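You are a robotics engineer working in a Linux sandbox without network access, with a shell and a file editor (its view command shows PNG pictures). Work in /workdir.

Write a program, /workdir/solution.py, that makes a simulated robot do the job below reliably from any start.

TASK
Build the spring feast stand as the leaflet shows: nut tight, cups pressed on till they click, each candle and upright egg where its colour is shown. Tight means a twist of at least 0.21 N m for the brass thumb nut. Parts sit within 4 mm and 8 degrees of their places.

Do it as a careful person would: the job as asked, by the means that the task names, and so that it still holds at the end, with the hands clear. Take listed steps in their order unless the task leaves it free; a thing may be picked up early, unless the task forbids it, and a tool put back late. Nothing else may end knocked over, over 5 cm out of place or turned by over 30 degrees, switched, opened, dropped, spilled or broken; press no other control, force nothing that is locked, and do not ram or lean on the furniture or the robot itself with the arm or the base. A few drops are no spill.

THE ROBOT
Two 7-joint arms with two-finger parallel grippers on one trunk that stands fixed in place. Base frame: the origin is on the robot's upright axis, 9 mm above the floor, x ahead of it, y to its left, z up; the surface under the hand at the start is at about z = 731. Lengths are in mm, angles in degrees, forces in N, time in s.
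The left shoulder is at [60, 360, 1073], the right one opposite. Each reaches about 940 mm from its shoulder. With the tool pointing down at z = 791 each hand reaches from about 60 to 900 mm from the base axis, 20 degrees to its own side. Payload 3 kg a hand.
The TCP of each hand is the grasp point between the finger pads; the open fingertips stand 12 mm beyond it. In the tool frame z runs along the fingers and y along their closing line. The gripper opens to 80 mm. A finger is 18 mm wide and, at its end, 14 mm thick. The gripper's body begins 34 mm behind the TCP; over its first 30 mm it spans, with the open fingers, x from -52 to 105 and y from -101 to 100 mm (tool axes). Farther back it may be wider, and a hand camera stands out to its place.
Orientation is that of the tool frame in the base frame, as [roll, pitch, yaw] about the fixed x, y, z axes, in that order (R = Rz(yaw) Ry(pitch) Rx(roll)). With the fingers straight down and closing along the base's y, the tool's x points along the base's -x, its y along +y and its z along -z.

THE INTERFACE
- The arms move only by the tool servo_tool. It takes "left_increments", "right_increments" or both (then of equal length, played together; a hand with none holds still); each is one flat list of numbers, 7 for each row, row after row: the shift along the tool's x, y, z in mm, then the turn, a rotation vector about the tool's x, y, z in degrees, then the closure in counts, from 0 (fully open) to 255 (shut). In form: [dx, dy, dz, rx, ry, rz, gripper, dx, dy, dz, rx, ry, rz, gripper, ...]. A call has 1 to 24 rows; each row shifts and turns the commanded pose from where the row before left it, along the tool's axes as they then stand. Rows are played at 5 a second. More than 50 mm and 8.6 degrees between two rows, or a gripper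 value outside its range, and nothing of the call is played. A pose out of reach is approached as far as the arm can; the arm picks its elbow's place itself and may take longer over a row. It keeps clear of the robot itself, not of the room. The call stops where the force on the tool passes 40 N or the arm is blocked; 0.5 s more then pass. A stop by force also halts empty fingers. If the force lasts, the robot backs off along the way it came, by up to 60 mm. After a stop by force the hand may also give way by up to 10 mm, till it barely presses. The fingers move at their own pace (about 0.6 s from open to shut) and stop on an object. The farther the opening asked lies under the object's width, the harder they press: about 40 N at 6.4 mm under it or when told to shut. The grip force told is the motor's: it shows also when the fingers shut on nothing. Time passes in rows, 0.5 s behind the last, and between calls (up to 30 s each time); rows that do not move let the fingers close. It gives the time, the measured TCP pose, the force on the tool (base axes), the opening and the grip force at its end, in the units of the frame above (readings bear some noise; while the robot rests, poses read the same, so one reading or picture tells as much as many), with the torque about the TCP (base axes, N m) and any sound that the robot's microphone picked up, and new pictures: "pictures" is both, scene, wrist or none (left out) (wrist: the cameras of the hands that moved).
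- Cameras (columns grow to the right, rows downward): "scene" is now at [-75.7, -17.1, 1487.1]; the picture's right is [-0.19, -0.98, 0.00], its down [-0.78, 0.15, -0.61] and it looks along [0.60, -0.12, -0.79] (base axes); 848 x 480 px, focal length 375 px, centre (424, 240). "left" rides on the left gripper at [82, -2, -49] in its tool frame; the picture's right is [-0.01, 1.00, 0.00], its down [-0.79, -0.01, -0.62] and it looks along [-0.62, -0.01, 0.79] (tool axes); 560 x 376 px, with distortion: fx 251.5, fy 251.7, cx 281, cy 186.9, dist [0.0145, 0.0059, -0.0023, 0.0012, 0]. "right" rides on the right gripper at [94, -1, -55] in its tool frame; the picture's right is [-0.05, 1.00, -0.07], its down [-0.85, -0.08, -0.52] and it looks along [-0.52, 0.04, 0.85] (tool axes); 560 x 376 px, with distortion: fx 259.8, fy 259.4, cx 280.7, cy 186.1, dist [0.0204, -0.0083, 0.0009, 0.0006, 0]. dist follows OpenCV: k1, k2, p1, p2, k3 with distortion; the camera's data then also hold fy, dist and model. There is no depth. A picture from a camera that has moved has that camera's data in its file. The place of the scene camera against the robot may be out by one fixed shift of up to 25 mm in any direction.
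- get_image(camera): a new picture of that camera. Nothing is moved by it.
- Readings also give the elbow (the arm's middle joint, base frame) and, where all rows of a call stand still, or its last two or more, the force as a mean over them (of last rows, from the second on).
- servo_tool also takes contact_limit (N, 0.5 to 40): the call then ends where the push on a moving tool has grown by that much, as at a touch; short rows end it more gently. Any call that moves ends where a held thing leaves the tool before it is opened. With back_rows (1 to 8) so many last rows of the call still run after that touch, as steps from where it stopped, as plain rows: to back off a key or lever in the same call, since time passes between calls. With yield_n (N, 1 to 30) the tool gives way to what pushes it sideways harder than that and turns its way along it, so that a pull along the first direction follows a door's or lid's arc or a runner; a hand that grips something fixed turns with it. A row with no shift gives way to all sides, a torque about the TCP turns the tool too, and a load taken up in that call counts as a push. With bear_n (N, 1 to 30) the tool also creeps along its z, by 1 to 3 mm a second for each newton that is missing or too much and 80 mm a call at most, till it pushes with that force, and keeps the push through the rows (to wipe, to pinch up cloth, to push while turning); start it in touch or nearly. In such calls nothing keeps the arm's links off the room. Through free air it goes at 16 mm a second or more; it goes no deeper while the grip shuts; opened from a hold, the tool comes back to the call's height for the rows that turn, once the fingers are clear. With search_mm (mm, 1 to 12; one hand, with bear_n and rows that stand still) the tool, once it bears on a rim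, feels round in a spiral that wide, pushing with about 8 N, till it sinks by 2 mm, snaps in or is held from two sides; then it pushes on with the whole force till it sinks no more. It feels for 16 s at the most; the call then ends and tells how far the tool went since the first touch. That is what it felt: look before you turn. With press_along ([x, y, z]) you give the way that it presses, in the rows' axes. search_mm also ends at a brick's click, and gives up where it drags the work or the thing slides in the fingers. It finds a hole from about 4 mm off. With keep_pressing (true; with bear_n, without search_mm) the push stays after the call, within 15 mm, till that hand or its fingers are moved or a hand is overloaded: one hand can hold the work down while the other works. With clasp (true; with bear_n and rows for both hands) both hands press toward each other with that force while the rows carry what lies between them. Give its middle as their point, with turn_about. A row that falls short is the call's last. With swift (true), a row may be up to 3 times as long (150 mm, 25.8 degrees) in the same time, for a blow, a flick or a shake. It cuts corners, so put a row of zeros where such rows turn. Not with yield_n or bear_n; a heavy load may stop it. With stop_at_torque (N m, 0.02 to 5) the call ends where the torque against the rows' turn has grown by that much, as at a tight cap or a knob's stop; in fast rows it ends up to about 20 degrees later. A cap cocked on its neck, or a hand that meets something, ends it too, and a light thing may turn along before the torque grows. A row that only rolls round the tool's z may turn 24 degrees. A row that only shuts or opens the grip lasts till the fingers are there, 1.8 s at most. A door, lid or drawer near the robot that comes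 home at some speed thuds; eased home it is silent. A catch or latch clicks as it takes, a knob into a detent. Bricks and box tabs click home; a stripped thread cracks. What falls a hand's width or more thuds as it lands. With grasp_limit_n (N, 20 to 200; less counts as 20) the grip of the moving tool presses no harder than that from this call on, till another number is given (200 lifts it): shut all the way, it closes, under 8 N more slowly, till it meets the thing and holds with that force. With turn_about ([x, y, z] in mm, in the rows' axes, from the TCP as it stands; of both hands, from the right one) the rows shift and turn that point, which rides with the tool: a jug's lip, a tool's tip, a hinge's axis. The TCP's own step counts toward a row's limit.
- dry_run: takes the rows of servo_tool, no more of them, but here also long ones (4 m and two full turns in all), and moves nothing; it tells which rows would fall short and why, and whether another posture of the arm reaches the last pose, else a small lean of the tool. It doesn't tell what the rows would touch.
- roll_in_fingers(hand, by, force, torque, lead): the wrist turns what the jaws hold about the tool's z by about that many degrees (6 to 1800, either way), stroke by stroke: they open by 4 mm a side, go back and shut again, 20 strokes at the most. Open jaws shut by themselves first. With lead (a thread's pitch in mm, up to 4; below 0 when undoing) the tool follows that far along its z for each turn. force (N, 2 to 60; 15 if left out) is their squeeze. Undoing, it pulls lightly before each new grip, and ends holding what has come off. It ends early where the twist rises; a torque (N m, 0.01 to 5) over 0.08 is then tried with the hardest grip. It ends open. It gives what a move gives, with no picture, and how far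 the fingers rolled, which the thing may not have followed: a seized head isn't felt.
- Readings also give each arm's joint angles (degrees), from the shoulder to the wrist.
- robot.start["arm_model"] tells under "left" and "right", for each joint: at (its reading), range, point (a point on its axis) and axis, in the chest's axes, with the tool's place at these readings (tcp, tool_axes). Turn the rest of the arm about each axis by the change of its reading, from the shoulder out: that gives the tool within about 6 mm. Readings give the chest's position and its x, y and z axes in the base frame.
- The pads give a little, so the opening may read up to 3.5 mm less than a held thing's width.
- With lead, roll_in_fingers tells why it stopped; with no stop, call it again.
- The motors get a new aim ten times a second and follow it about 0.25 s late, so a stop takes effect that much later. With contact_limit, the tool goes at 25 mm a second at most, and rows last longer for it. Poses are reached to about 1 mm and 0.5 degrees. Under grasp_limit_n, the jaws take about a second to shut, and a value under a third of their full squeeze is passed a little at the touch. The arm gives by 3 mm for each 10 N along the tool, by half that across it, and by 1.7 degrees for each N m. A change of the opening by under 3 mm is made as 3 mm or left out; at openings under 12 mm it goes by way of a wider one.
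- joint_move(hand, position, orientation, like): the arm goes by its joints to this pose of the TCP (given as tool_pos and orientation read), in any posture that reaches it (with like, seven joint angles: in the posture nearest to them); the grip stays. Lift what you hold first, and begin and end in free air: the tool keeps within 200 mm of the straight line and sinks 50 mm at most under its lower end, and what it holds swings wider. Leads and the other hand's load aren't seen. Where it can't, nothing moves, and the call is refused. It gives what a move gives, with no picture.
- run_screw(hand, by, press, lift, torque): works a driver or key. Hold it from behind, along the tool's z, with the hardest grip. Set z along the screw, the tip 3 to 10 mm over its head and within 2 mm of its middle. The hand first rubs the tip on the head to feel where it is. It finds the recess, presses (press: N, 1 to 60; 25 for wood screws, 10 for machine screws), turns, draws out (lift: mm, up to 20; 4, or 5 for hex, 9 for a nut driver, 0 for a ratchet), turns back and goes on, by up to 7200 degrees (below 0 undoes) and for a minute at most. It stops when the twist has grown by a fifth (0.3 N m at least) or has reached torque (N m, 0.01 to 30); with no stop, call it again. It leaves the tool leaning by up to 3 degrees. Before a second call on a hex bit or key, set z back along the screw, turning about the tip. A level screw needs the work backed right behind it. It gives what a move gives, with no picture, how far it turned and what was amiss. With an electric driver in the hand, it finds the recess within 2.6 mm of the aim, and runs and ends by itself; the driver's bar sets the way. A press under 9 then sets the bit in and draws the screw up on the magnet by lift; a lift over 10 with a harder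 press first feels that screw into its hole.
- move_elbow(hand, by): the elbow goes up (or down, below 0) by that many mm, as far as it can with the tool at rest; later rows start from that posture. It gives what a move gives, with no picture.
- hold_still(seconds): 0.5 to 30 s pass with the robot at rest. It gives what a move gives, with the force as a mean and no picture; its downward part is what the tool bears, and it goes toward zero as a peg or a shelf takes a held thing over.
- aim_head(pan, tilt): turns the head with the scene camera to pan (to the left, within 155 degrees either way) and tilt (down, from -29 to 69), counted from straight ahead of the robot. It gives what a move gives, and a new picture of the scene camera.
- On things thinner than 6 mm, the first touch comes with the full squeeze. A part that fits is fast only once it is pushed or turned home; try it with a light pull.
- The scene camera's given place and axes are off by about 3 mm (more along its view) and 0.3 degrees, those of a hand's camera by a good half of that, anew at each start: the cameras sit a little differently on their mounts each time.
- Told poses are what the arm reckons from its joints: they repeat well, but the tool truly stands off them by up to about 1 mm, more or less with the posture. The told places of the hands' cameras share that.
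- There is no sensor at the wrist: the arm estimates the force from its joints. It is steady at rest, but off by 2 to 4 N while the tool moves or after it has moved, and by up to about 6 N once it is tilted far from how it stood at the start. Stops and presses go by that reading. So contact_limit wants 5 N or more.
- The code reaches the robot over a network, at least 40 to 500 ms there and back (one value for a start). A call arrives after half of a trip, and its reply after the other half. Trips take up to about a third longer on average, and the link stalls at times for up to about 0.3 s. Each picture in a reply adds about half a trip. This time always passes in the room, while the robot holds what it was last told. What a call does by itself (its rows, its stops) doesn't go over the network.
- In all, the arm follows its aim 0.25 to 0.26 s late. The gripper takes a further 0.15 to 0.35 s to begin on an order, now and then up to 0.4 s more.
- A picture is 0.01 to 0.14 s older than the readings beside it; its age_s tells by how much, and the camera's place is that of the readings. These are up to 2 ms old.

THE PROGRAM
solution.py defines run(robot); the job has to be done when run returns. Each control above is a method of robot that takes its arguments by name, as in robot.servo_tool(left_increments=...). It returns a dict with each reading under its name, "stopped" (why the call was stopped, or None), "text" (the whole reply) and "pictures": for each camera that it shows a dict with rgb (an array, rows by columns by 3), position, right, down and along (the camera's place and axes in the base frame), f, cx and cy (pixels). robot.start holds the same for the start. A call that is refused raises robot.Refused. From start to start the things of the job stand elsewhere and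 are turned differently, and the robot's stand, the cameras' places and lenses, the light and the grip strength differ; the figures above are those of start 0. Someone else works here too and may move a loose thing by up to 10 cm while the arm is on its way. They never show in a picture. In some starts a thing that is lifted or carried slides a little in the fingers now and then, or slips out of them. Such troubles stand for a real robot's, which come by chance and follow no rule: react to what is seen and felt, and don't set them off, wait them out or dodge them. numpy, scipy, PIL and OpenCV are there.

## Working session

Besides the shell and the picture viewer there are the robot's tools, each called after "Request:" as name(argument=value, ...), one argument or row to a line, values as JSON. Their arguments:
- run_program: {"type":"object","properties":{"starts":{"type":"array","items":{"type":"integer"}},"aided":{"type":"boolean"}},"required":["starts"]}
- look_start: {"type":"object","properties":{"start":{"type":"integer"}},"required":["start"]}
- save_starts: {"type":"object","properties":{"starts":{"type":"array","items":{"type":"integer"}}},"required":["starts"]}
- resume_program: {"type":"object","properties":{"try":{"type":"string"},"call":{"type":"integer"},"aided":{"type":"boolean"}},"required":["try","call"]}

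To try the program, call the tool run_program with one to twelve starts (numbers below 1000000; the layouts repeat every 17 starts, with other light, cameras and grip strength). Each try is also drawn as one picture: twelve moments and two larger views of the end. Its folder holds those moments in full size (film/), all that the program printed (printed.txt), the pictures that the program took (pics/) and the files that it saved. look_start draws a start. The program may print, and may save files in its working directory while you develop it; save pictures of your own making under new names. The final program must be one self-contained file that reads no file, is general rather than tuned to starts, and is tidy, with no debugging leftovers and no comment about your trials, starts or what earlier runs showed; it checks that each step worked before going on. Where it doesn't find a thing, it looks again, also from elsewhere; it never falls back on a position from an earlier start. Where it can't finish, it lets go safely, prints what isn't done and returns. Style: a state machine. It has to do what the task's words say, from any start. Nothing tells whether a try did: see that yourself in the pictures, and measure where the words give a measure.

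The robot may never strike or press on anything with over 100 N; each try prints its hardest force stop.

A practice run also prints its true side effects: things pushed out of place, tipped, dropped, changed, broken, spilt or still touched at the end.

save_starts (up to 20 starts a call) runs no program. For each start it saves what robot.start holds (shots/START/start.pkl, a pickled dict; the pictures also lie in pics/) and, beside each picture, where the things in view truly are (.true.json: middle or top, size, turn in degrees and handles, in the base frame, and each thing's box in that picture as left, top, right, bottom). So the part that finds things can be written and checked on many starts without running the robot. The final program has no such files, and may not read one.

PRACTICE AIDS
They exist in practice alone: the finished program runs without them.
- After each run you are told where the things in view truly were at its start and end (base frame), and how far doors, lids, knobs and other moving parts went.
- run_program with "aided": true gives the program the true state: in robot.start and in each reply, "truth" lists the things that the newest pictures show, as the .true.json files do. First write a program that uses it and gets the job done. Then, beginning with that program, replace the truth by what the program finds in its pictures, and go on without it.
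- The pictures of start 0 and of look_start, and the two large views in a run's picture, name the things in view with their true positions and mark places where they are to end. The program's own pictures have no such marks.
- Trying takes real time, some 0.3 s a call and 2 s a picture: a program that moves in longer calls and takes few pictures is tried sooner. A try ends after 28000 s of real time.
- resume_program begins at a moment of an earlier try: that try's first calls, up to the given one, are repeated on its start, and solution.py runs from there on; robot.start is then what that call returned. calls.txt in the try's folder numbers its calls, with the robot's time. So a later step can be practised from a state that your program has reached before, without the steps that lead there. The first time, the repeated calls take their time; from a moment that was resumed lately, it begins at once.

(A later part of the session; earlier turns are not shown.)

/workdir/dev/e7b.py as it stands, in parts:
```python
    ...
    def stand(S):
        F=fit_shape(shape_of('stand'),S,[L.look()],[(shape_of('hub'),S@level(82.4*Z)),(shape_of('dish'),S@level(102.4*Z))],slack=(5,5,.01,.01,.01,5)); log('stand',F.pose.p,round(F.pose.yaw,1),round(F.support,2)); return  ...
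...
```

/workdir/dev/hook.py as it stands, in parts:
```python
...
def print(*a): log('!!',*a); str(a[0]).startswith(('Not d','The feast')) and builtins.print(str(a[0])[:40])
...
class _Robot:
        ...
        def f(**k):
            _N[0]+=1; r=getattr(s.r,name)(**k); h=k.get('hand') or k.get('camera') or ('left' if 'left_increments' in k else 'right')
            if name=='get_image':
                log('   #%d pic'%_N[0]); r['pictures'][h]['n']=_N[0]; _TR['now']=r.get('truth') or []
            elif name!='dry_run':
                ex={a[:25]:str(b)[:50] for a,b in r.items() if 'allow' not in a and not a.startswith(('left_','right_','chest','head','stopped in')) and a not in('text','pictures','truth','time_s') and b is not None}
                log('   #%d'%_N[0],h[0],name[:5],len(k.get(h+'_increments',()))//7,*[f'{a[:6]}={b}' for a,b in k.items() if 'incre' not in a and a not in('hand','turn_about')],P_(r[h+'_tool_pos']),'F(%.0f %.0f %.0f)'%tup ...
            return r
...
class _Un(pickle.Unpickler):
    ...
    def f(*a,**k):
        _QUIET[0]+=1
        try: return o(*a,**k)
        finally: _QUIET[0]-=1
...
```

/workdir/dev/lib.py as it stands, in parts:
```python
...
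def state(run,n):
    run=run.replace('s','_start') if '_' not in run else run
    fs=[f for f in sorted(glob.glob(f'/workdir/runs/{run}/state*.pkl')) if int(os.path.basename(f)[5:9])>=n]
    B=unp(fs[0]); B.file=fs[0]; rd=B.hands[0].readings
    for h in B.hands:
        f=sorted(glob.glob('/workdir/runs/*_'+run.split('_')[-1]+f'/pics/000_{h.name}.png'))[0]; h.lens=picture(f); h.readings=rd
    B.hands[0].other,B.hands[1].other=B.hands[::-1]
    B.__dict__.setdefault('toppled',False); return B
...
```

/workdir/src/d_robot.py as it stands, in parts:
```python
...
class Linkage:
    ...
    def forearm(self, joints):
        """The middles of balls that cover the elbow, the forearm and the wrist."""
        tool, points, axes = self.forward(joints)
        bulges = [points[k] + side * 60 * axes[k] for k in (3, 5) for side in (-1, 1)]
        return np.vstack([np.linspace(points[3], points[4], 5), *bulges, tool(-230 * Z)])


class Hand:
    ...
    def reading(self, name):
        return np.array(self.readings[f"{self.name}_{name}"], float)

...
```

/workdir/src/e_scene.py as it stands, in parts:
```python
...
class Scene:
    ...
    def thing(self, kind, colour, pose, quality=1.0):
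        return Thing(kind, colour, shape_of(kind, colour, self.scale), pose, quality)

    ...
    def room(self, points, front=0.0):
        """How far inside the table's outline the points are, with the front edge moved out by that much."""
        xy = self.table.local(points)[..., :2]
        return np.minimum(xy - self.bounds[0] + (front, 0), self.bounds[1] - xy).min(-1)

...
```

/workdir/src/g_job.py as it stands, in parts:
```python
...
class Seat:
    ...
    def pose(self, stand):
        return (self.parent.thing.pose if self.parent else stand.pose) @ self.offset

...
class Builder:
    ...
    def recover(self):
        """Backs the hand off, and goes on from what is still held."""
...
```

```bash
cd /workdir && cat src/e_scene.py
```

```text
# ---------------------------------------------------------------- the room


@dataclass(eq=False)
class Thing:
    kind: str
    colour: str
    shape: Shape
    pose: Pose
    quality: float = 1.0  # how well it fits the pictures, from 0 to 1
    evidence: float = 0.0  # grows with that and with the length of the edges that it explains

    def __iter__(self):
        return iter((self.shape, self.pose))

    def __str__(self):
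        return f"{self.colour} {self.kind}" if self.colour else self.kind

    @property
    def centre(self):
        return self.pose(self.shape.centre)

    @property
    def rest(self):
        """The number of the way of resting that is nearest to its pose."""
        ways = [Pose(R=turn(rest)) for rest, _ in RESTS[self.kind]]
        return int(np.argmin([angle(way.R[2], self.pose.R[2]) if self.kind == "arm" else abs(way.tilt - self.pose.tilt)
                              for way in ways]))


def find_stand(views):
    """The fit of the stand, turned as its white star tells."""
    grid = np.mgrid[150:950:6.0, -550:550:6.0, 745:746]
    spots = grid.reshape(3, -1).T
    copper = np.float32(consensus(views, "copper", spots)).reshape(grid.shape[1:3])
    disc = np.float32(cv2.getStructuringElement(cv2.MORPH_ELLIPSE, (41, 41)))
    fit = Fit(Pose(spots[cv2.filter2D(copper, -1, disc).argmax()] - 8 * Z), 0.0, 0)
    yaws = np.arange(0, 360, 2.0)
    for reaches in ((16, 10, 6), (8, 5, 3, 2, 2)):
        ring = fit.pose.p + fit.scale * circle(STAR_CIRCLE, TRAY_FLOOR, len(yaws)) * (-1, -1, 1)
        white = consensus(views, "white", ring)
        yaw = yaws[np.argmax(sum(np.roll(white, k) for k in range(-3, 4)))]
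        fit = fit_shape(shape_of("stand"), level(fit.pose.p, yaw), views, (), (20, 20, 20, 0.01, 0.01, 5), reaches,
                        stretch=0.05)
    return fit


def find_table(views, stand):
    """A frame along the table's edges, and where they lie in it: the low and the high x and y."""
    cell = 4.0
    grid = np.mgrid[-450:800:cell, -900:900:cell, 0:1]
    spots = grid.reshape(3, -1).T
    slope, count = np.zeros((len(spots), 2)), np.zeros((len(spots), 1))
    for view in views:
        seen = view.sees(stand.p + spots)[:, None]
        grey = np.log(sample(view.rgb, view.project(stand.p + spots)).mean(1) + 10).reshape(grid.shape[1:3])
        slope += seen * np.reshape(np.gradient(grey), (2, -1)).T.clip(-0.04, 0.04)
        count += seen
    slope /= np.maximum(count, 1)

    def edges(yaw):
        R = turn(Z, yaw)[:2, :2]
        places, rises = spots[:, :2] @ R, slope @ R
        for axis, first, last in ((0, -320, -130), (1, -850, -500), (0, 450, 750), (1, 500, 850)):
            along = np.abs(places[:, 1 - axis] - 150 * axis) < (600, 320)[axis]
            strip = along & (places[:, axis] > first) & (places[:, axis] < last)
            bins = ((places[strip, axis] - first) / cell).astype(int)
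            step = np.convolve(np.bincount(bins, -np.sign(last) * rises[strip, axis]), np.ones(3), "same")
            yield step.max(), first + cell * (step.argmax() + 0.5)

    best = max(np.arange(-15, 15.1, 0.5), key=lambda yaw: sum(strength for strength, _ in edges(yaw)))
    return level(stand.p, best), np.reshape([place for _, place in edges(best)], (2, 2))


PAGE_LEAN, PLAN_RADIUS, PLAN_UP_PAGE = 28.5, 34.0, 46.0
BOARD_THICKNESS = 8.0


def leaflet_shape():
    """The sheet and its prop, in the frame of the picture that shows the stand from above."""
    page = rectangle(-340, 88, -PLAN_UP_PAGE, 258, 1)
    back = vec(0, math.sin(math.radians(PAGE_LEAN)), -math.cos(math.radians(PAGE_LEAN)))
    return Shape([Solid(np.vstack([page, page[:2] + 230 * back]), "white")], spacing=10.0)


def find_leaflet(views, stand, table):
    """The frame of the leaflet's picture from above (y up the page), and how well it matches."""
    cell = 3.0
    grid = np.mgrid[-150:330:cell, 0:105:cell, 0:1]
    spots = grid.reshape(3, -1).T
    coarse = np.mgrid[-190:190:6.0, 30:240:6.0, 0:1].reshape(3, -1).T
    inks = []
    for view in views:  # the print is the only fine pattern of colour above the table
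        chroma = np.ptp(view.rgb, axis=2) / (view.rgb.max(2) + 40)
        detail = (cv2.GaussianBlur(chroma, (0, 0), 1.2) - cv2.GaussianBlur(chroma, (0, 0), 5)).clip(-0.05, 0.05)
        detail[cv2.dilate(view.silhouette([stand]) | view.covered, np.ones((9, 9))) > 0] = 0
        inks.append(np.pad(10 * detail[1:-1, 1:-1], 1))

    def page(yaw, distance):
        return table @ Pose(distance * X, turn(Z, yaw - 90) @ turn(X, 90 - PAGE_LEAN))

    def disagreement(plane):
        ink = np.array([sample(image, view.project(page(*plane)(coarse))) for view, image in zip(views, inks)])
        return np.sum(ink ** 2) - np.sum(ink.sum(0) ** 2)

    guess = vec(*min(itertools.product(range(-33, 34, 3), range(130, 350, 7)), key=disagreement))
    sheet = page(*minimize(disagreement, guess, method="Nelder-Mead", tol=0.05,
                           options={"initial_simplex": guess + 2 * np.eye(3, 2)}).x)
    paper = np.float32(consensus(views, "white", sheet(spots), [stand])).reshape(grid.shape[1:3])
    radius = cell * norm(np.mgrid[-15:16, -15:16], axis=0)
    inner, outer = radius < PLAN_RADIUS - 2, np.abs(radius - PLAN_RADIUS - 7) < 4
    match = cv2.filter2D(paper, -1, outer / outer.sum() - inner / inner.sum()).ravel()
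    match *= np.abs(spots[:, 1] - PLAN_UP_PAGE) < 12
    best = np.argmax(match + spots[:, 0] / 1500)  # it is the last picture of the bottom row
    return sheet @ Pose(spots[best]), match[best]


def read_colours(view, leaflet, places):
    """The colours that the picture from above shows at four places of the stand, or None if unclear."""
    disc = Shape([lathe([(PLAN_RADIUS, -0.1), (PLAN_RADIUS, 0)], "copper", 48)])
    fit = fit_shape(disc, leaflet.pose, [view], (), (4, 4, 4, 1, 1, 0.01), frame=leaflet.pose)
    tints, likeness = unit(vec(*(TINTS[colour] for colour in COLOURS))), []
    for place in places:
        dot = fit.pose(circle(1.2, 0, 8, turn(Z, 90) @ flat(place) * PLAN_RADIUS / TRAY_RADIUS))
        likeness.append(tints @ unit(sample(view.rgb, view.project(dot)).mean(0)))
    ranked = sorted((np.trace(vec(*likeness)[:, order]), order) for order in itertools.permutations(range(4)))
    clear = fit.support > 0.6 and ranked[-1][0] > max(3.6, ranked[-2][0] + 0.04)
    return [COLOURS[k] for k in ranked[-1][1]] if clear else None


def find_fittings(views, table, others):
    """Points on the wooden boards and on their holders, which show by their dark holes."""
    grid = np.mgrid[-230:330:3.0, -660:660:3.0, BOARD_THICKNESS:BOARD_THICKNESS + 1]
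    spots = table(grid.reshape(3, -1).T)
    wood = np.uint8(consensus(views, "wood", spots, others) > 0.5).reshape(grid.shape[1:3])
    wood = cv2.morphologyEx(wood, cv2.MORPH_OPEN, np.ones((7, 7)))
    for outline in cv2.findContours(wood, cv2.RETR_EXTERNAL, cv2.CHAIN_APPROX_SIMPLE)[0]:
        cv2.fillConvexPoly(wood, cv2.convexHull(outline), 1)
    on_board = cv2.dilate(wood, np.ones((3, 3))).ravel() > 0
    dark = np.zeros(wood.shape, np.float32)
    dark.ravel()[on_board] = consensus(views, "dark", spots[on_board] + 16 * Z, others)
    parts = cKDTree(np.vstack([pose(shape.cloud)[:, :2] for shape, pose in others]))
    dark.ravel()[parts.query(spots[:, :2], distance_upper_bound=10)[0] < 10] = 0
    holes = (dark > 0.25) & (dark == cv2.dilate(dark, np.ones((15, 15))))
    holder = lathe([(14, 0), (14, 19)], "wood", 12).surface(5.0)
    return np.vstack([thin(spots[on_board], 5.0), *(hole + holder for hole in spots[holes.ravel()])])


# ---------------------------------------------------------------- loose things

PARTS = [("hub", None, 1), ("arm", None, 4), ("dish", None, 1), ("nut", None, 1), ("cup", None, 4), ("pot", None, 1),
         *((kind, colour, 1) for kind in ("egg", "candle") for colour in COLOURS)]
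# The ways in which a part can rest, as rotation vectors, each with the period of its look in yaw.
RESTS = {
    "egg": [(ORIGIN, 0), (90 * Y, 360)],
    "candle": [(ORIGIN, 0), (90 * Y, 360)],
    "pot": [(ORIGIN, 0), (90 * Y, 360)],
    "cup": [(ORIGIN, 0), (49 * Y, 360), (115 * Y, 360), (180 * Y, 0)],
    "nut": [(ORIGIN, 0), (90 * Y, 360), (180 * Y, 0)],
    "hub": [(ORIGIN, 90), (90 * Y, 180)],
    "dish": [(ORIGIN, 0)],
    "arm": [(6 * Y, 360), (85 * X, 360), (-85 * X, 360)],
}
ALIKE = {"brass": ("brass", "yellow"), "red": ("red", "copper"), "copper": ("copper", "red", "brass"),
         "walnut": ("walnut", "copper", "red", "brass"), "green": ("green",), "blue": ("blue",)}
GOOD_ENOUGH = 0.35


def colour_match(shape, points, views, weights):
    """The share of the shape's colours at the points (last axis but one), over the weighted views."""
    total = count = 0
    for view, weight in zip(views, weights):
        uv = view.project(points)
        seen = weight * (view.inside(uv) & (sample(view.covered, uv) == 0))
        total += np.sum(seen * np.max([sample(view.likeness(c), uv) for c in shape.colours], axis=0), axis=-1)
        count += np.sum(seen, axis=-1)
    return total / np.maximum(count, 10)


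def best_views(views, point, radius, others, most=4):
    """The views that show the most of a ball."""
    ball = point + np.vstack([circle(radius, 0, 8), circle(radius / 2, radius / 2, 4)])
    worth = [view.sees(ball, others).mean() ** 2 * view.zoom(point) for view in views]
    return [views[k] for k in np.argsort(worth)[::-1][:most] if worth[k] > max(0.3 * max(worth), 0.05)]


def refit(thing, views, others, **options):
    """The thing as fitted anew to the views, judged by its edges and its colour."""
    fit = fit_shape(thing.shape, thing.pose, views, others, **options)
    core = fit.pose(thing.shape.core)
    match = colour_match(thing.shape, core, views, [view.sees(core, others) for view in views])
    quality = fit.support * float(ramp(match, 0.1, 0.65) * ramp(fit.length, 20, 60))
    return replace(thing, pose=fit.pose, quality=quality, evidence=quality ** 2 * fit.length)


def resting(shape, R, foot):
    """The pose in which the shape, turned by R, stands over this point."""
    return Pose(foot - flat(R @ shape.centre) - (shape.vertices @ R[2]).min() * Z, R)


def likely_poses(shape, rest, period, spot, views, z):
    """Resting poses near the spot that the colours speak for."""
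    reach = 0.6 * shape.radius + 6
    offsets = np.mgrid[-reach:reach:13j, -reach:reach:13j, 0:1].reshape(3, -1).T
    scored = []
    for yaw in np.arange(0, max(period, 1), 10):
        R = turn(Z, yaw) @ turn(rest)
        places = resting(shape, R, flat(spot) + z * Z).p + offsets
        match = colour_match(shape, places[:, None] + shape.core[:30] @ R.T, views, np.ones(len(views)))
        scored.append((match.max(), yaw, Pose(places[match > 0.97 * match.max() - 1e-9].mean(0), R)))
    scored.sort(reverse=True)
    chosen = {}
    for match, yaw, pose in scored:
        if match > max(0.3, 0.75 * scored[0][0]) and all(abs(wrap(yaw - other, period)) > 15 + period / 40 for other in chosen):
            chosen[yaw] = pose
    return list(chosen.values())


def propped(thing):
    """The thing in all the slanted poses that it might have if it leans on something."""
    for tilt, yaw in itertools.product((18, 40, 65), range(0, 360, 45)):
        R = turn(turn(Z, yaw)[:, 0], tilt) @ (thing.pose.R if thing.kind in ("arm", "hub") else np.eye(3))
        yield replace(thing, pose=Pose(thing.centre - R @ thing.shape.centre, R))


class Scene:
    """What is known of the table and of the things on it."""

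    def __init__(self, views):
        fit = find_stand(views)
        self.scale = fit.scale
        self.stand = self.thing("stand", None, fit.pose, fit.support)
        self.table, self.bounds = find_table(views, fit.pose)
        self.leaflet = Thing("leaflet", None, leaflet_shape(), *find_leaflet(views, self.stand, self.table))
        self.loose, self.built, self.fittings = [], [], np.zeros((0, 3))

    def thing(self, kind, colour, pose, quality=1.0):
        return Thing(kind, colour, shape_of(kind, colour, self.scale), pose, quality)

    @property
    def z(self):
        return self.table.p[2]

    def things(self, *but):
        return [t for t in (self.stand, self.leaflet, *self.built, *self.loose) if t not in but]

    def room(self, points, front=0.0):
        """How far inside the table's outline the points are, with the front edge moved out by that much."""
        xy = self.table.local(points)[..., :2]
        return np.minimum(xy - self.bounds[0] + (front, 0), self.bounds[1] - xy).min(-1)

    def rescale(self, pose, factor):
        self.scale *= factor
        self.stand.pose, self.table.p[2] = pose, pose.p[2]
        for thing in (self.stand, *self.loose):
            thing.shape = shape_of(thing.kind, thing.colour, self.scale)

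    def move_stand(self, pose):
        move, self.stand.pose = pose @ self.stand.pose.inverse, pose
        for thing in self.built:
            thing.pose = move @ thing.pose

    def track_stand(self, views):
        """Follows the stand, which is light and may have been shifted. Tells whether it was seen."""
        stand, eggs = self.stand, [thing for thing in self.built if thing.kind == "egg"]
        for reaches in ((8, 5, 3, 2), (40, 25, 15, 8, 5, 3, 2)):
            fit = fit_shape(stand.shape, stand.pose, views, self.things(stand, *eggs), (5, 5, 0.01, 0.001, 0.001, 1),
                            reaches, riders=eggs)
            if fit.support > 0.4:
                self.move_stand(fit.pose)
                return True
        return False

    def floor(self, point):
        """The height of what a thing at this point would come to rest on: the mounted dish, or the table."""
        for dish in (thing for thing in self.built if thing.kind == "dish"):
            if norm(flat(point - dish.pose.p)) < DISH_RADIUS and point[2] > dish.pose.p[2]:
                return dish.pose.p[2] + DISH_FLOOR
        return self.z

    def guesses(self, colour, pixel, floor, view, views, usual):
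        """Parts of the colour that may lie at the pixel, resting in the usual way or in the others."""
        for kind, tint, _ in PARTS:
            shape = shape_of(kind, tint, self.scale)
            if colour in shape.colours or (colour, tint) == ("brass", "yellow"):
                for rest, period in RESTS[kind][:1] if usual else RESTS[kind][1:]:
                    spot = view.on_level(pixel, floor + 4 + 0.6 * np.ptp(shape.vertices @ turn(rest)[2]))
                    for pose in likely_poses(shape, rest, period, spot, views, floor + 4):
                        yield self.thing(kind, tint, pose)

    def settle(self, thing, views, others, reaches=(6, 4, 3, 2)):
        """Fits a loose thing; where it could not be resting, it counts for nothing."""
        tip = 10 if thing.kind == "arm" or thing.pose.tilt > 10 else 2
        thing = refit(thing, views, others, slack=(10, 10, 3, tip, tip, 20), reaches=reaches)
        if thing.kind != "arm" and thing.pose.tilt < (12 if thing.kind in ("egg", "candle") else 4) and len(reaches) > 2:
            upright = replace(thing, pose=thing.pose.turned(turn(swing(thing.pose.R[:, 2], Z)), thing.centre))
            thing = refit(upright, views, others, slack=(3, 3, 1, 0.001, 0.001, 3), reaches=(2,))
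        foot = thing.pose(thing.shape.vertices)[:, 2].min() - self.floor(thing.centre)
        printed = self.leaflet.shape.contains(self.leaflet.pose.local(thing.centre), 4)
        mounted = any(other.kind == thing.kind and norm(other.centre - thing.centre) < 15 for other in self.built)
        possible = -7 < foot < 20 and self.room(thing.centre) > 0 and not printed and not mounted
        return thing if possible else replace(thing, quality=0.0, evidence=0.0)

    def identify(self, colour, blob, view, views):
        """The part that best explains a patch of colour in the view, or None."""
        def cover(thing):
            return cv2.dilate(view.silhouette([thing]), np.ones((3, 3)))[blob[:, 1], blob[:, 0]].mean()

        def worth(thing):
            return thing.evidence * cover(thing) * (1.3 if thing.pose.tilt < (30 if thing.kind == "arm" else 10) else 1)

        pixel, others, best = np.median(blob, axis=0), self.things(), []
        floor = self.floor(view.on_level(pixel, self.z + ROD_TOP))
        views = best_views(views, view.on_level(pixel, floor + 28), 25, others)
        for how in ("usual", "unusual", "propped") if views else ():
            if how != "propped":
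                guesses = self.guesses(colour, pixel, floor, view, views, how == "usual")
            else:
                guesses = [guess for thing in best if thing.evidence > 10 for guess in propped(thing)]
            rough = [self.settle(guess, views[:2], others, (9, 4)) for guess in guesses]
            best += [self.settle(thing, views, others) for thing in sorted(rough, key=worth)[-4:]]
            best = sorted(best, key=worth)[-1:]
            if best and best[0].quality > 0.65 and cover(best[0]) > 0.9:
                break
        return best[0] if best and cover(best[0]) > 0.3 else None

    def detect(self, views):
        """Adds the parts that the views show besides the known ones."""
        for colour, alike in ALIKE.items():
            masks = [view.silhouette(self.things(), alike) | view.covered for view in views]
            blobs = [(blob, view) for view, mask in zip(views, masks) for blob in view.blobs(colour, mask)]
            new = []
            for blob, view in sorted(blobs, key=lambda item: -len(item[0])):
                blob = blob[cv2.dilate(view.silhouette(new), np.ones((7, 7)))[blob[:, 1], blob[:, 0]] == 0]
                if len(blob) < 25:
                    continue
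                spot = view.on_level(np.median(blob, axis=0), self.z + 28)
                if (len(blob) < 120 * view.zoom(spot) ** 2 or self.room(spot) < -10
                        or not view.sees(spot[None], [self.leaflet])[0]):
                    continue
                thing = self.identify(colour, blob, view, views)
                if thing and thing.quality > GOOD_ENOUGH:
                    new.append(thing)
                    self.loose.append(thing)

    def review(self, views):
        """Brings the loose things up to date with fresh views."""
        for thing in list(self.loose):
            others, core = self.things(thing), thing.pose(thing.shape.core)
            showing = [view for view in views if view.zoom(thing.centre) > 0.6 and view.sees(core, others).mean() > 0.7]
            if showing:
                fresh = self.settle(thing, showing, others)
                if len(showing) > 1 and fresh.quality > 0.65 and fresh.pose.tilt < 30:
                    thing.pose, thing.quality = fresh.pose, fresh.quality
                elif len(showing) > 1 or fresh.quality < 0.25:
                    self.loose.remove(thing)
        self.detect(views)
```

```bash
cd /workdir && cat dev/hook.py dev/lib.py dev/ed.py | cut -c1-220; cat mk
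```

```text
# ================= dev instrumentation
import pickle, time, traceback, builtins
np.set_printoptions(precision=1,suppress=True,linewidth=200)
_LOG=open('log.txt','w'); _N=[0]; _T0=time.time(); _TR={}; _PICS=[]
def log(*a): builtins.print(*a,file=_LOG,flush=True)
def print(*a): log('!!',*a); str(a[0]).startswith(('Not d','The feast')) and builtins.print(str(a[0])[:40])
def P_(p): return '(%.1f %.1f %.1f)'%tuple(p)
class _Robot:
    def __init__(s,r): s.r=r; s.start=r.start; s.Refused=r.Refused
    def __getattr__(s,name):
        def f(**k):
            _N[0]+=1; r=getattr(s.r,name)(**k); h=k.get('hand') or k.get('camera') or ('left' if 'left_increments' in k else 'right')
            if name=='get_image':
                log('   #%d pic'%_N[0]); r['pictures'][h]['n']=_N[0]; _TR['now']=r.get('truth') or []
            elif name!='dry_run':
                ex={a[:25]:str(b)[:50] for a,b in r.items() if 'allow' not in a and not a.startswith(('left_','right_','chest','head','stopped in')) and a not in('text','pictures','truth','time_s') and b is not None}
                log('   #%d'%_N[0],h[0],name[:5],len(k.get(h+'_increments',()))//7,*[f'{a[:6]}={b}' for a,b in k.items() if 'incre' not in a and a not in('hand','turn_about')],P_(r[h+'_tool_pos']),'F(%.0f %.0f %.0f)'%tup
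            return r
        return f
_vi=View.__init__
def _vinit(s,picture,*a,**k): _vi(s,picture,*a,**k); s.n=picture.get('n')
View.__init__=_vinit
View.__getstate__=lambda s:{**{k:v for k,v in s.__dict__.items() if k not in('raw','rgb','hsv','covered','darkness')},'maps':{}}
Shape.__getstate__=lambda s:{k:v for k,v in s.__dict__.items() if k not in('cloud',)}
Solid.__getstate__=lambda s:{k:v for k,v in s.__dict__.items() if k not in('hull','planes')}
Hand.__getstate__=Builder.__getstate__=lambda s:{k:({a:b for a,b in v.items() if a not in('pictures','rgb')} if k in('readings','lens') else v) for k,v in s.__dict__.items() if k!='robot'}
class _Pk(pickle.Pickler):
    def persistent_id(s,o): return o.__name__ if isinstance(o,type) and globals().get(o.__name__) is o and o.__module__==Pose.__module__ else None
class _Un(pickle.Unpickler):
    def persistent_load(s,n): return globals()[n]
_fs=fit_shape; _FITS=[]; _QUIET=[0]
def fit_shape(shape,pose,views,others=(),*a,**k):
    f=_fs(shape,pose,views,others,*a,**k)
    if not _QUIET[0]:
        F=k.get('frame') or Pose(); _FITS.append((shape,pose,[__import__('copy').copy(v) for v in views],[tuple(o) for o in others],a,k,f))
        for v in _FITS[-1][2]: v.in_front=list(v.in_front)
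        _slim()
        log('  fit%d r%.0f'%(len(_FITS)-1,shape.radius),[v.n for v in views],'d',P_((f.pose.p-pose.p)@F.R),'rot',P_(turn_vector(f.pose.R@pose.R.T)@F.R),'sup %.2f len %.0f'%(f.support,f.length))
    return f
def _quiet(cls,name):
    o=getattr(cls,name)
    def f(*a,**k):
        _QUIET[0]+=1
        try: return o(*a,**k)
        finally: _QUIET[0]-=1
    setattr(cls,name,f)
for _n in('__init__','detect','review'): _quiet(Scene,_n)
for _n in('measure_hold','sight'): _quiet(Builder,_n)
def _keep(t,views,others):
    _FITS.append((t.shape,t.pose,[__import__('copy').copy(v) for v in views],[tuple(o) for o in others],(),{},Fit(t.pose,t.quality,0))); _FITS[-1][5].update(kind=t.kind,colour=t.colour,truth=_TR.get('now'))
    for v in _FITS[-1][2]: v.in_front=list(v.in_front)[:1]
    _slim(); return len(_FITS)-1
def _slim():
    for v in _FITS[-1][2]: v.__dict__=v.__getstate__()
_mh=Builder.measure_hold; _sg=Builder.sight; _rf=refit; _Q=[]
def refit(*a,**k):
    t=_rf(*a,**k); _Q.append(t); del _Q[:-12]; return t
def _mh2(s):
    h=s.hand; T=h.pose; old=h.hold; p0=h.load.pose; ref=s.gripped; del _Q[:]; r=_mh(s); e0=_true(replace(h.load,pose=p0),T.R); h.load.pose=T@h.hold
    log('  hold',h.load,'ref',ref.n,'q',*['%.2f'%t.quality for t in _Q],'prior',e0,*(['SLID',P_(h.hold(h.load.shape.centre)-old(h.load.shape.centre)),'r%.1f'%turn_vector(h.hold.R@old.R.T)[1],'now',_true(h.load,T.R)] if r
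def _sg2(s,seat,views):
    t,ok=_sg(s,seat,views); I=seat.ideal(s.scene.stand); log('  sight',seat,'fit%d'%_keep(t,views,s.scene.things(seat.thing)),ok,'q%.2f off'%t.quality,P_(seat.pose(s.scene.stand).local(t.pose.p)),'ideal',P_(I.local(t.pos
Builder.measure_hold=_mh2; Builder.sight=_sg2
def _true(t,R=np.eye(3)):
    m=[x for x in _TR.get('now',()) if t.kind in x['name'].replace('candle arm','arm').replace('candle cup','cup').replace('walnut','') and (t.colour or '') in x['name']]
    if not m: return ''
    x=min(m,key=lambda x:norm(x['centre']-t.centre)); return 'err'+P_((t.centre-x['centre'])@R)+' tilt %.0f/%d dyaw %.0f'%(t.pose.tilt,x['tilt'],wrap(t.pose.yaw-x['yaw'],SYMMETRY.get(t.kind,1)))
def _wrap(name):
    o=getattr(Builder,name)
    def f(s):
        if name in('choose','align','recover','inspect','press','tighten','plan','hand_over'):
            with open(f'state{_N[0]:04d}_{name}.pkl','wb') as fh: _Pk(fh).dump(s)
        if globals().get('STOP') and STOP(s,name): return State.END
        log(name.upper(),s.seat or '','#%d t%.0f'%(_N[0],time.time()-_T0)); r=o(s)
        if name in('plan',): t=s.thing; log('  =',t,P_(t.centre),'tilt %.1f q %.2f'%(t.pose.tilt,t.quality),_true(t),'| %s cost %.0f lean %.0f spin %.0f'%(s.errand and s.errand.name,s.option.cost,180-s.option.tool.tilt,s
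        if name=='read_leaflet': log('  stand',P_(s.scene.stand.pose.p),'yaw %.1f scale %.4f'%(s.scene.stand.pose.yaw,s.scene.scale),[x.colour for x in s.seats if x.colour],len(s.scene.loose))
        return r
    setattr(Builder,name,f)
for _s in State:
    if _s is not State.END: _wrap(_s.name.lower())
_ntw=Builder.nut_twist
def _ntw2(s):
    r=_ntw(s); log('  twist %.2f'%r,'grip',s.hand.reading('gripper_force')); return r
Builder.nut_twist=_ntw2
def run(robot):
    R=_Robot(robot)
    try:
        if globals().get('RESUME'):
            import re,json,glob,os
            B=_Un(open(RESUME,'rb')).load(); B.robot=R; rd=dict(robot.start); d=os.path.dirname(RESUME); n,name=re.search(r'state(\d+)_(\w+)\.pkl',RESUME).groups(); _N[0]=int(n)
            for h in B.hands:
                f=sorted(glob.glob('/workdir/runs/*_'+d.split('_')[-1]+f'/pics/000_{h.name}.png'))[0]; h.lens=json.load(open(f[:-4]+'.json')); h.lens['rgb']=cv2.imread(f); h.robot=R; h.readings=rd
            B.hands[0].other,B.hands[1].other=B.hands[::-1]; B.__dict__.setdefault('errand',State.ALIGN); B.__dict__.setdefault('toppled',False); globals().get('PREP') and PREP(B)
            B.run(State[name.upper()])
        else:
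            if robot.start.get('truth'):
                try: R.aim_head(pan=150,tilt=0)
                except robot.Refused as e: log('!! aim_head',e); _N[0]-=1
            Builder(R).run()
    except Exception: log(traceback.format_exc()); builtins.print(traceback.format_exc()[-500:])
    finally:
        with open('fits.pkl','wb') as fh: _Pk(fh).dump(_FITS)
"""exec all of src/ into this namespace + offline helpers"""
import glob, json, pickle, sys, time, os
for _f in sorted(glob.glob('/workdir/src/*.py')): exec(compile(open(_f).read(),_f,'exec'))
np.set_printoptions(precision=2,suppress=True,linewidth=200)
def picture(f):
    d=json.load(open(f[:-4]+'.json')); d['rgb']=cv2.imread(f)[...,::-1].copy(); return d
def loadview(f,gain=Tone()):
    d=picture(f); return View(d,camera_pose(d),gain)
def overlay(view,things,others=(),size=300,full=False):
    """crop around things with expected edges drawn (green found / red not); flipped upright"""
    uv=np.vstack([view.project(p(s.vertices)) for s,p in things]).clip(0,view.size)
    c=(uv.min(0)+uv.max(0))/2; h=max((uv.max(0)-uv.min(0)).max()*0.65,15)
    W=H=size
    if full: c=view.size/2; h=c[0]; H=int(size*view.size[1]/view.size[0])
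    k=size/(2*h); M=np.array([[-k,0,W/2+k*c[0]],[0,-k,H/2+k*c[1]]])
    im=cv2.warpAffine(np.clip(view.raw*np.float32(view.tone.gain),0,255).astype(np.uint8)[...,::-1],M,(W,H),flags=cv2.INTER_CUBIC)
    for s,p in things:
        P,n,col=expected_edges(view,s,p,[o for o in others if tuple(o)[1] is not p])
        if not len(P): continue
        u=view.project(P); off,cl=find_edges(view,u,n,col,2)
        for q,o,c_ in zip(u@M[:,:2].T+M[:,2],off,cl):
            x,y=int(round(q[0])),int(round(q[1]))
            if 0<=x<W and 0<=y<H: im[y:y+1+(k>3),x:x+1+(k>3)]=(0,255,0) if abs(o)<1 and c_>0.3 else (255,0,255)
    return im
def sheet(ims,cols,f='v/a.png'):
    h=max(i.shape[0] for i in ims); w=max(i.shape[1] for i in ims)
    M=np.zeros((-(-len(ims)//cols)*h,cols*w,3),np.uint8)
    for k,i in enumerate(ims): M[k//cols*h:k//cols*h+i.shape[0],k%cols*w:k%cols*w+i.shape[1]]=i
    cv2.imwrite(f,M)
def label(im,t):
    cv2.putText(im,t,(3,12),0,0.42,(0,0,0),3); cv2.putText(im,t,(3,12),0,0.42,(255,255,255),1); return im
def survey(n):
    """hands, [(hand,view)], truth for a stored survey"""
    f=sorted(glob.glob(f'/workdir/runs/*_start{n}/survey.pkl'))
    if f: st,pics,truth=pickle.load(open(f[-1],'rb'))
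    else:
        st=pickle.load(open(f'/workdir/shots/{n}/start.pkl','rb')); truth=pickle.load(open(f'/workdir/runs/004_start{n}/truth.pkl','rb'))
        pics=[(h,picture(g)) for h in('left','right') for g in sorted(glob.glob(f'/workdir/runs/004_start{n}/pics/*{h}.png'))[1:]]
    H={h:Hand(h,None,st) for h in('left','right')}
    for h in H.values(): h.calibrate([p for k,p in pics if k==h.name]); h.tone=measure_tone([h.view(p) for k,p in pics if k==h.name])
    return H,[H[k].view(p) for k,p in pics],truth
class _Un(pickle.Unpickler):
    def persistent_load(s,n): return globals()[n]
def unp(f): return _Un(open(f,'rb')).load()
def revive(v,run):
    v.raw=cv2.imread(picfile(run,v.n))[...,::-1].copy(); return v
def picfile(run,n):
    import re
    ns=[int(x) for x in re.findall(r'#(\d+) pic',open(f'/workdir/runs/{run}/log.txt').read())]
    fs=sorted((f for f in glob.glob(f'/workdir/runs/{run}/pics/*.png') if '/000_' not in f),key=lambda f:int(os.path.basename(f).split('_')[0]))
    return fs[ns.index(n)-len(ns)]
def fits(run):
    F=unp(f'/workdir/runs/{run}/fits.pkl')
    for f in F:
        for v in f[2]:
            if v.n: revive(v,run)
    return F
def runview(run,n,B):
    f=picfile(run,n); p=picture(f); h=[h for h in B.hands if h.name in f][0]
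    tool=camera_pose(p)@h.told_mount.inverse; v=View(p,tool@h.mount,h.tone); v.n=n; return v
def state(run,n):
    run=run.replace('s','_start') if '_' not in run else run
    fs=[f for f in sorted(glob.glob(f'/workdir/runs/{run}/state*.pkl')) if int(os.path.basename(f)[5:9])>=n]
    B=unp(fs[0]); B.file=fs[0]; rd=B.hands[0].readings
    for h in B.hands:
        f=sorted(glob.glob('/workdir/runs/*_'+run.split('_')[-1]+f'/pics/000_{h.name}.png'))[0]; h.lens=picture(f); h.readings=rd
    B.hands[0].other,B.hands[1].other=B.hands[::-1]
    B.__dict__.setdefault('toppled',False); return B
def topmap(scene,c,half=250,size=500,extra=()):
    im=np.full((size,size,3),255,np.uint8); k=size/2/half
    P=np.vstack([scene.fittings]+[p(s.cloud) for s,p in scene.things()]); P=P[np.argsort(P[:,2])]
    col=cv2.applyColorMap(np.uint8(np.clip((P[:,2]-scene.z)*2,0,255))[:,None],cv2.COLORMAP_JET)[:,0]
    for Q,C in [(P,col)]+[(e,np.zeros((len(e),3),int)) for e in extra]:
        for p,q in zip(Q,C): cv2.circle(im,(int(size/2-(p[1]-c[1])*k),int(size/2-(p[0]-c[0])*k)),1,[int(x) for x in q],-1)
    return im
def sub(f,a,b,n=1):
    f='/workdir/'+f; s=open(f).read()
    assert s.count(a)>=1 and (n==0 or s.count(a)==n),(f,s.count(a),a[:60])
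    open(f,'w').write(s.replace(a,b))
def between(f,a,b,new):
    """replace from the start of a up to the start of b"""
    f='/workdir/'+f; s=open(f).read(); i=s.index(a); j=s.index(b,i+1) if b else len(s)
    open(f,'w').write(s[:i]+new+s[j:])
#!/bin/bash
# ./mk final | ./mk [extra python line]
cd /workdir
if [ "$1" = final ]; then cat src/*.py > solution.py; else cat src/*.py dev/hook.py > solution.py; echo "$1" >> solution.py; fi
python3 -m py_compile solution.py
```

```bash
cd /workdir && grep -v '^   #' runs/022_start34/log.txt | grep -n -B12 -m1 '!!' | cut -c1-200; grep -A14 -m1 'SET_ASIDE arm' runs/022_start34/log.txt | cut -c1-200; echo; grep -v '^   #' runs/022_start36/log.txt | cut -c1-190 | head -70
```

```text
128-PICK arm #235 t839
129-  fit40 r47 [238] d (0.3 -1.8 -0.1) rot (0.0 -0.6 0.6) sup 0.86 len 430
130-SET_ASIDE arm #242 t858
131-  hold arm ref 241 q 0.82 0.95 prior err(-1.3 0.1 -1.1) tilt 3/2 dyaw 0
132-CHOOSE arm #247 t875
133-LOCATE arm #247 t875
134-PLAN arm #251 t883
135-  = arm (587.9 355.8 745.4) tilt 6.7 q 0.93 err(-0.1 0.8 1.4) tilt 7/6 dyaw -0 | SET_ASIDE cost 29 lean 22 spin 180
136-PICK arm #252 t896
137-  fit41 r47 [256] d (0.6 -1.1 0.1) rot (0.2 0.2 -0.1) sup 0.86 len 504
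138-SET_ASIDE arm #260 t928
139-  hold arm ref 259 q 0.69 0.74 prior err(-1.0 0.3 -1.1) tilt 7/6 dyaw -0
140:!! set_aside (arm): no free way for the hand
SET_ASIDE arm #242 t858
   #243 pic
  hold arm ref 241 q 0.82 0.95 prior err(-1.3 0.1 -1.1) tilt 3/2 dyaw 0
   #244 l servo 18 (555.8 355.8 788.5) F(-1 -1 -2) M -0.03 w 4.1 j3 140 j7 -26 
   #245 l servo 14 contac=6.5 (555.0 355.3 763.3) F(-1 -0 -2) M -0.05 w 4.1 j3 140 j7 -31 {'stopped': 'stopped in row 12 (left hand): the force on the to'}
   #246 l servo 1 (555.0 355.6 763.3) F(-0 0 -1) M -0.04 w 14.2 j3 140 j7 -31 
   #247 l servo 6 (559.4 356.0 803.8) F(-1 -1 -2) M -0.12 w 14.2 j3 134 j7 -28 
CHOOSE arm #247 t875
LOCATE arm #247 t875
   #248 l servo 10 (572.4 304.5 865.0) F(-2 -0 -2) M -0.1 w 14.2 j3 144 j7 -78 
   #249 pic
   #250 l servo 10 (627.4 309.0 865.0) F(-0 -1 -3) M 0.01 w 14.2 j3 120 j7 1 
   #251 pic
PLAN arm #251 t883
   #252 l move_ 0 by=300 (627.1 310.1 864.3) F(-0 -1 -2) M -0.02 w 14.2 j3 144 j7 41 {'left hand out of reach, a': 'row 1'}

SURVEY  #1 t2
READ_LEAFLET  #21 t100
  fit0 r34 [25] d (0.9 2.4 4.3) rot (-1.2 0.5 -0.0) sup 0.86 len 322
  fit1 r34 [25] d (0.9 2.4 4.3) rot (-1.2 0.5 -0.0) sup 0.86 len 322
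  fit2 r137 [27, 29, 31] d (-0.7 -0.8 1.0) rot (-0.0 -0.0 0.2) sup 0.94 len 5800
  stand (519.0 -10.7 731.6) yaw -0.1 scale 0.9959 ['red', 'blue', 'green', 'yellow', 'blue', 'green', 'yellow', 'red'] 21
CHOOSE  #31 t133
LOCATE red egg #31 t133
PLAN red egg #35 t146
  = red egg (635.4 -487.3 756.4) tilt 0.0 q 0.63 err(-1.6 -0.3 0.4) tilt 0/0 dyaw -0 | ALIGN cost 7 lean 0 spin -22
PICK red egg #35 t147
  fit3 r26 [38] d (-0.0 0.0 -0.0) rot (-0.0 -0.0 -0.0) sup 0.00 len 422
!! pick (red egg): the part is not where it was
RECOVER red egg #38 t154
CHOOSE red egg #40 t159
LOCATE red egg #40 t159
!! locate (red egg): the part is not where it was
RECOVER red egg #44 t167
CHOOSE red egg #45 t169
LOCATE red egg #45 t169
PLAN red egg #49 t177
  = red egg (713.9 -445.1 750.5) tilt 98.7 q 0.74 err(-2.1 -0.1 1.5) tilt 99/99 dyaw -0 | ALIGN cost 74 lean 9 spin -148
PICK red egg #49 t182
  fit4 r26 [53] d (2.3 2.8 0.9) rot (-1.0 1.8 -3.3) sup 0.63 len 465
!! pick (red egg): the part is not where it was
RECOVER red egg #53 t195
CHOOSE red egg #58 t208
LOCATE red egg #58 t208
PLAN red egg #62 t218
  = red egg (714.6 -445.2 750.2) tilt 99.5 q 0.81 err(-1.4 -0.2 1.2) tilt 100/99 dyaw -0 | ALIGN cost 78 lean 10 spin -152
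PICK red egg #63 t227
  fit5 r26 [66] d (1.8 1.4 0.6) rot (-0.7 1.3 -0.2) sup 0.71 len 469
ALIGN red egg #70 t247
  hold red egg ref 69 q 0.22 0.33 prior err(-0.4 0.9 -1.1) tilt 110/110 dyaw -0
  fit6 r137 [72, 74] d (0.4 0.2 -0.0) rot (-0.0 -0.0 -0.1) sup 0.96 len 2720
INSERT red egg #75 t266
RELEASE red egg #84 t296
VERIFY red egg #86 t300
  fit7 r137 [87] d (0.2 -0.1 0.0) rot (0.0 -0.0 0.0) sup 0.65 len 1917
  sight red egg fit8 False q0.52 off (-1.8 17.4 13.3) ideal (-1.8 17.4 13.3) tilt 59.1 err(0.9 -0.7 0.5) tilt 59/56 dyaw 0
  fit9 r137 [89, 91] d (0.0 0.3 -0.0) rot (-0.0 -0.0 0.0) sup 0.50 len 2247
  sight red egg fit10 False q0.48 off (-2.0 15.9 10.8) ideal (-2.0 15.9 10.8) tilt 55.7 err(0.5 -1.1 -0.8) tilt 56/56 dyaw 0
!! The red egg sits askew, and is set anew.
PLAN red egg #91 t311
  = red egg (579.5 43.9 762.2) tilt 55.7 q 0.81 err(0.5 -1.1 -0.8) tilt 56/56 dyaw 0 | ALIGN cost 100 lean 20 spin 82
PICK red egg #91 t314
  fit11 r26 [94] d (-0.5 0.6 0.0) rot (-0.0 -0.0 0.0) sup 0.29 len 246
!! pick (red egg): the part is not where it was
RECOVER red egg #94 t320
CHOOSE red egg #96 t325
LOCATE red egg #96 t325
!! locate (red egg): the part is not where it was
RECOVER red egg #101 t342
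CHOOSE red egg #102 t346
SEARCH red egg #102 t346
CHOOSE red egg #108 t364
LOCATE red egg #108 t364
!! locate (red egg): the part is not where it was
RECOVER red egg #114 t382
CHOOSE red egg #117 t388
SEARCH red egg #117 t388
!! search (red egg): the part is nowhere to be seen
RECOVER red egg #174 t552
CHOOSE red egg #175 t554
SEARCH red egg #175 t554
CHOOSE red egg #205 t642
LOCATE red egg #205 t642
!! locate (red egg): the part is not where it was
RECOVER red egg #210 t661
CHOOSE red egg #211 t665
```

```bash
cd /workdir && grep -E '^(PLAN|  =|   #[0-9]+ l)' runs/022_start34/log.txt | sed -E 's/ F\(.*j3/ j3/' | awk '{ if ($0 ~ /^   #/) { for(i=1;i<=NF;i++) if($i=="j3") j=$(i+1); if ((j-p)>12 || (p-j)>12 || $0 ~ /move_/) print; p=j } else if ($0 ~ /^  =/) print }' | cut -c1-170 | head -50; python3 - <<'E'
exec(open('dev/lib.py').read())
B=state('022s34',260); print(B.file)
for h in B.hands: print(h.name,h.joints,h.pose.p,h.reading('elbow'))
print(B.hands[0].linkage.limits.T, B.hands[1].linkage.limits.T)
print(B.scene.stand.pose.p, B.scene.bounds, B.scene.table.yaw)
E
```

```text
   #5 l servo 10 (449.5 369.9 1090.2) j3 -15 j7 5 
   #8 l servo 6 (430.2 111.4 1090.0) j3 1 j7 26 
   #12 l servo 6 (451.3 369.7 1091.0) j3 -16 j7 5 
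  = red egg (231.9 -414.7 757.2) tilt 0.0 q 0.82 err(-0.1 0.3 1.2) tilt 0/0 dyaw 0 | ALIGN cost 38 lean 35 spin -12
  = blue egg (416.3 -494.9 767.1) tilt 0.0 q 0.72 err(0.3 0.1 0.1) tilt 0/0 dyaw -0 | ALIGN cost 8 lean 0 spin 28
  = green egg (426.1 -428.4 767.3) tilt 0.0 q 0.84 err(0.1 0.6 0.3) tilt 0/0 dyaw -0 | ALIGN cost 6 lean 0 spin -8
  = yellow egg (507.3 -340.5 765.0) tilt 0.0 q 0.76 err(1.3 -0.5 0.0) tilt 0/0 dyaw 0 | ALIGN cost 46 lean 12 spin -108
   #129 l servo 9 (377.7 89.9 863.7) j3 26 j7 98 
   #131 l servo 14 (422.4 168.0 864.3) j3 74 j7 -14 
   #133 l move_ 0 by=300 (422.9 168.3 864.5) j3 80 j7 -84 {'left hand out of reach, a': 'row 1'}
  = hub (372.5 145.2 748.9) tilt 0.0 q 0.88 err(0.5 1.2 -0.1) tilt 0/0 dyaw 0 | ALIGN cost 31 lean 0 spin -91
   #135 l servo 11 (372.3 145.2 786.8) j3 38 j7 -21 
   #140 l servo 8 (371.9 145.5 805.3) j3 45 j7 -27 
   #141 l servo 17 (434.5 -81.0 922.5) j3 111 j7 31 
   #162 l move_ 0 by=300 (725.7 280.7 864.2) j3 157 j7 -12 {'left hand out of reach, a': 'row 1'}
  = arm (719.2 219.7 745.2) tilt 6.4 q 0.83 err(0.2 0.7 1.2) tilt 6/6 dyaw 0 | ALIGN cost 21 lean 6 spin 77
   #164 l servo 17 (712.8 191.3 793.5) j3 139 j7 62 
   #189 l move_ 0 by=300 (654.0 24.7 866.9) j3 155 j7 -67 {'left hand out of reach, a': 'row 1'}
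  = arm (598.3 3.1 749.7) tilt 22.4 q 0.81 err(1.3 1.1 0.7) tilt 22/23 dyaw -0 | ALIGN cost 17 lean 22 spin -13
   #191 l servo 15 (583.7 6.0 804.4) j3 139 j7 -2 
   #197 l servo 10 (496.9 -68.1 920.7) j3 122 j7 32 
   #212 l move_ 0 by=300 (591.4 137.0 871.0) j3 149 j7 20 {'left hand out of reach, a': 'row 1'}
  = arm (592.1 84.6 751.9) tilt 0.3 q 0.88 err(0.1 0.6 -0.1) tilt 0/0 dyaw -0 | ALIGN cost 18 lean 0 spin 29
   #235 l move_ 0 by=300 (601.4 266.6 875.8) j3 157 j7 0 {'left hand out of reach, a': 'row 1'}
  = arm (595.1 204.6 756.8) tilt 2.5 q 0.85 err(0.1 1.6 0.8) tilt 2/2 dyaw -0 | SET_ASIDE cost 6 lean 2 spin 83
   #237 l servo 17 (591.1 171.9 805.0) j3 140 j7 71 
   #250 l servo 10 (627.4 309.0 865.0) j3 120 j7 1 
   #252 l move_ 0 by=300 (627.1 310.1 864.3) j3 144 j7 41 {'left hand out of reach, a': 'row 1'}
  = arm (587.9 355.8 745.4) tilt 6.7 q 0.93 err(-0.1 0.8 1.4) tilt 7/6 dyaw -0 | SET_ASIDE cost 29 lean 22 spin 180
   #254 l servo 24 (726.8 335.5 1133.3) j3 128 j7 -106 
   #267 l move_ 0 by=300 (480.2 296.7 1061.8) j3 146 j7 21 {'left hand out of reach, a': 'row 1'}
/workdir/runs/022_start34/state0261_recover.pkl
left [-138.3  -35.8  138.1  119.3   27.5   59.1 -199. ] [558.9 354.9 813.1] [ 271.8  245.  1293.2]
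right [ -2.4 -18.7 -12.8 139.6  -4.6  59.  -12.2] [ 480.8 -480.1 1062.1] [  34.  -377.1 1397.8]
[[-164.  -99. -164.    6. -164.  -33. -209.]
 [ 164.   99.  164.  174.  164.  179.  119.]] [[-164.  -99. -164.    6. -164.  -33. -209.]
 [ 164.   99.  164.  174.  164.  179.  119.]]
[ 446.54 -133.9   731.82] [[-218. -688.]
 [ 572.  666.]] -5.0
```

```bash
cd /workdir && grep -B26 -A6 -m1 'arm was blocked' runs/022_start35/log.txt | cut -c1-190; python3 - <<'E'
exec(open('dev/lib.py').read())
import re
n=[int(f[-16:-12]) for f in sorted(glob.glob('runs/022_start35/state*recover.pkl'))]; print(n)
B=state('022s35',n[3]); print(B.file)
for h in B.hands: print(h.name,h.joints,h.pose.p,h.reading('elbow'))
S=B.scene
print(S.stand.pose.p, S.bounds, S.table.yaw)
h=B.hands[1]; b=h.linkage.forearm(h.joints); print(np.c_[b,S.room(b,1000)]); print(h.pose.R, B.thing.centre)
E
```

```text
   #134 pic
   #135 r servo 5 (499.9 -388.2 866.6) F(0 1 0) M -0.05 w 46.0 j3 24 j7 -85 
   #136 pic
PLAN yellow egg #136 t390
   #137 r move_ 0 by=300 (500.0 -388.2 866.6) F(-0 1 0) M -0.05 w 46.0 j3 24 j7 -85 {'right hand out of reach, ': 'row 1'}
  = yellow candle (461.2 -345.7 779.4) tilt 30.8 q 0.45 err(-73.8 94.3 -3.6) tilt 31/0 dyaw -0 | SET_ASIDE cost 19 lean 16 spin -1
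PICK yellow egg #137 t412
   #138 r servo 1 (500.0 -388.1 866.7) F(-0 1 0) M -0.04 w 37.0 j3 24 j7 -85 
   #139 r servo 13 (437.7 -344.2 842.3) F(-0 2 -0) M -0.09 w 37.0 j3 -36 j7 47 
   #140 pic
  fit16 r40 [140] d (1.1 -0.4 -0.0) rot (-0.0 0.1 0.0) sup 0.19 len 85
!! pick (yellow egg): the part is not where it was
RECOVER yellow egg #140 t431
   #141 r servo 1 (437.7 -344.2 842.2) F(-0 2 -1) M -0.08 w 37.0 j3 -36 j7 47 
   #142 r servo 18 contac=18.0 (425.0 -343.9 884.8) F(-0 -0 -1) M -0.22 w 37.0 j3 -29 j7 33 
CHOOSE yellow egg #142 t435
LOCATE yellow egg #142 t435
   #143 r servo 7 (444.6 -292.5 866.5) F(-0 1 1) M 0.02 w 37.0 j3 -84 j7 -24 
   #144 pic
   #145 r servo 5 (500.5 -386.9 866.6) F(-1 2 -1) M -0.14 w 37.0 j3 -110 j7 -37 
   #146 pic
PLAN yellow egg #146 t447
   #147 r move_ 0 by=300 (499.8 -387.1 866.8) F(1 3 -0) M 0.01 w 37.0 j3 -109 j7 -58 {'right hand out of reach, ': 'row 1'}
  = yellow candle (461.2 -345.7 779.4) tilt 30.8 q 0.45 err(-73.8 94.3 -3.6) tilt 31/0 dyaw -0 | SET_ASIDE cost 21 lean 16 spin -1
PICK yellow egg #147 t470
   #148 r servo 1 (499.8 -387.6 866.8) F(1 3 -1) M -0.04 w 37.0 j3 -109 j7 -58 
   #149 r servo 7 (500.0 -387.7 867.2) F(-0 0 1) M -0.06 w 37.0 j3 -106 j7 13 {'stopped': 'stopped in row 2 (right hand): the arm was blocked', 'the right forearm leant o': '', 'stops so far
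!! pick (yellow egg): stopped in row 2 (right hand): the arm was blocked (forearm on something outside); the commanded pose is now the measured one
RECOVER yellow egg #149 t487
   #150 r servo 1 (500.0 -387.8 867.2) F(-0 0 1) M -0.06 w 37.0 j3 -106 j7 13 {'the right forearm leant o': '', 'stops so far': '1'}
CHOOSE yellow egg #150 t488
LOCATE yellow egg #150 t488
!! locate (yellow egg): no free way for the hand
[36, 42, 140, 149, 150, 151, 152, 153, 154, 155, 156, 157, 158, 159]
/workdir/runs/022_start35/state0149_recover.pkl
left [  1.4 -20.3 -13.1 140.7  -5.4  59.5  -8.2] [ 479.6  452.9 1063.5] [  25.8  379.1 1396.9]
right [  84.   -37.8 -105.9  150.8  -75.4   19.5   13.2] [ 500.  -387.7  867.2] [ 117.  -579.2 1309. ]
[471.6   21.79 736.12] [[-214. -688.]
 [ 560.  670.]] -3.5000000000000004
[[ 116.55 -578.88 1308.93   65.34]
 [ 181.83 -554.41 1239.77   93.74]
 [ 247.12 -529.95 1170.61  122.15]
 [ 312.4  -505.48 1101.44  150.55]
 [ 377.68 -481.02 1032.28  178.95]
 [  95.42 -622.5  1273.57   20.51]
 [ 137.68 -535.26 1344.3   110.17]
 [ 417.86 -525.3  1037.23  137.21]
 [ 337.5  -436.74 1027.33  220.7 ]
 [ 430.42 -427.45 1083.48  235.64]]
[[-0.81 -0.5   0.3 ]
 [-0.47  0.87  0.17]
 [-0.35 -0.   -0.94]] [ 461.18 -345.66  779.37]
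```

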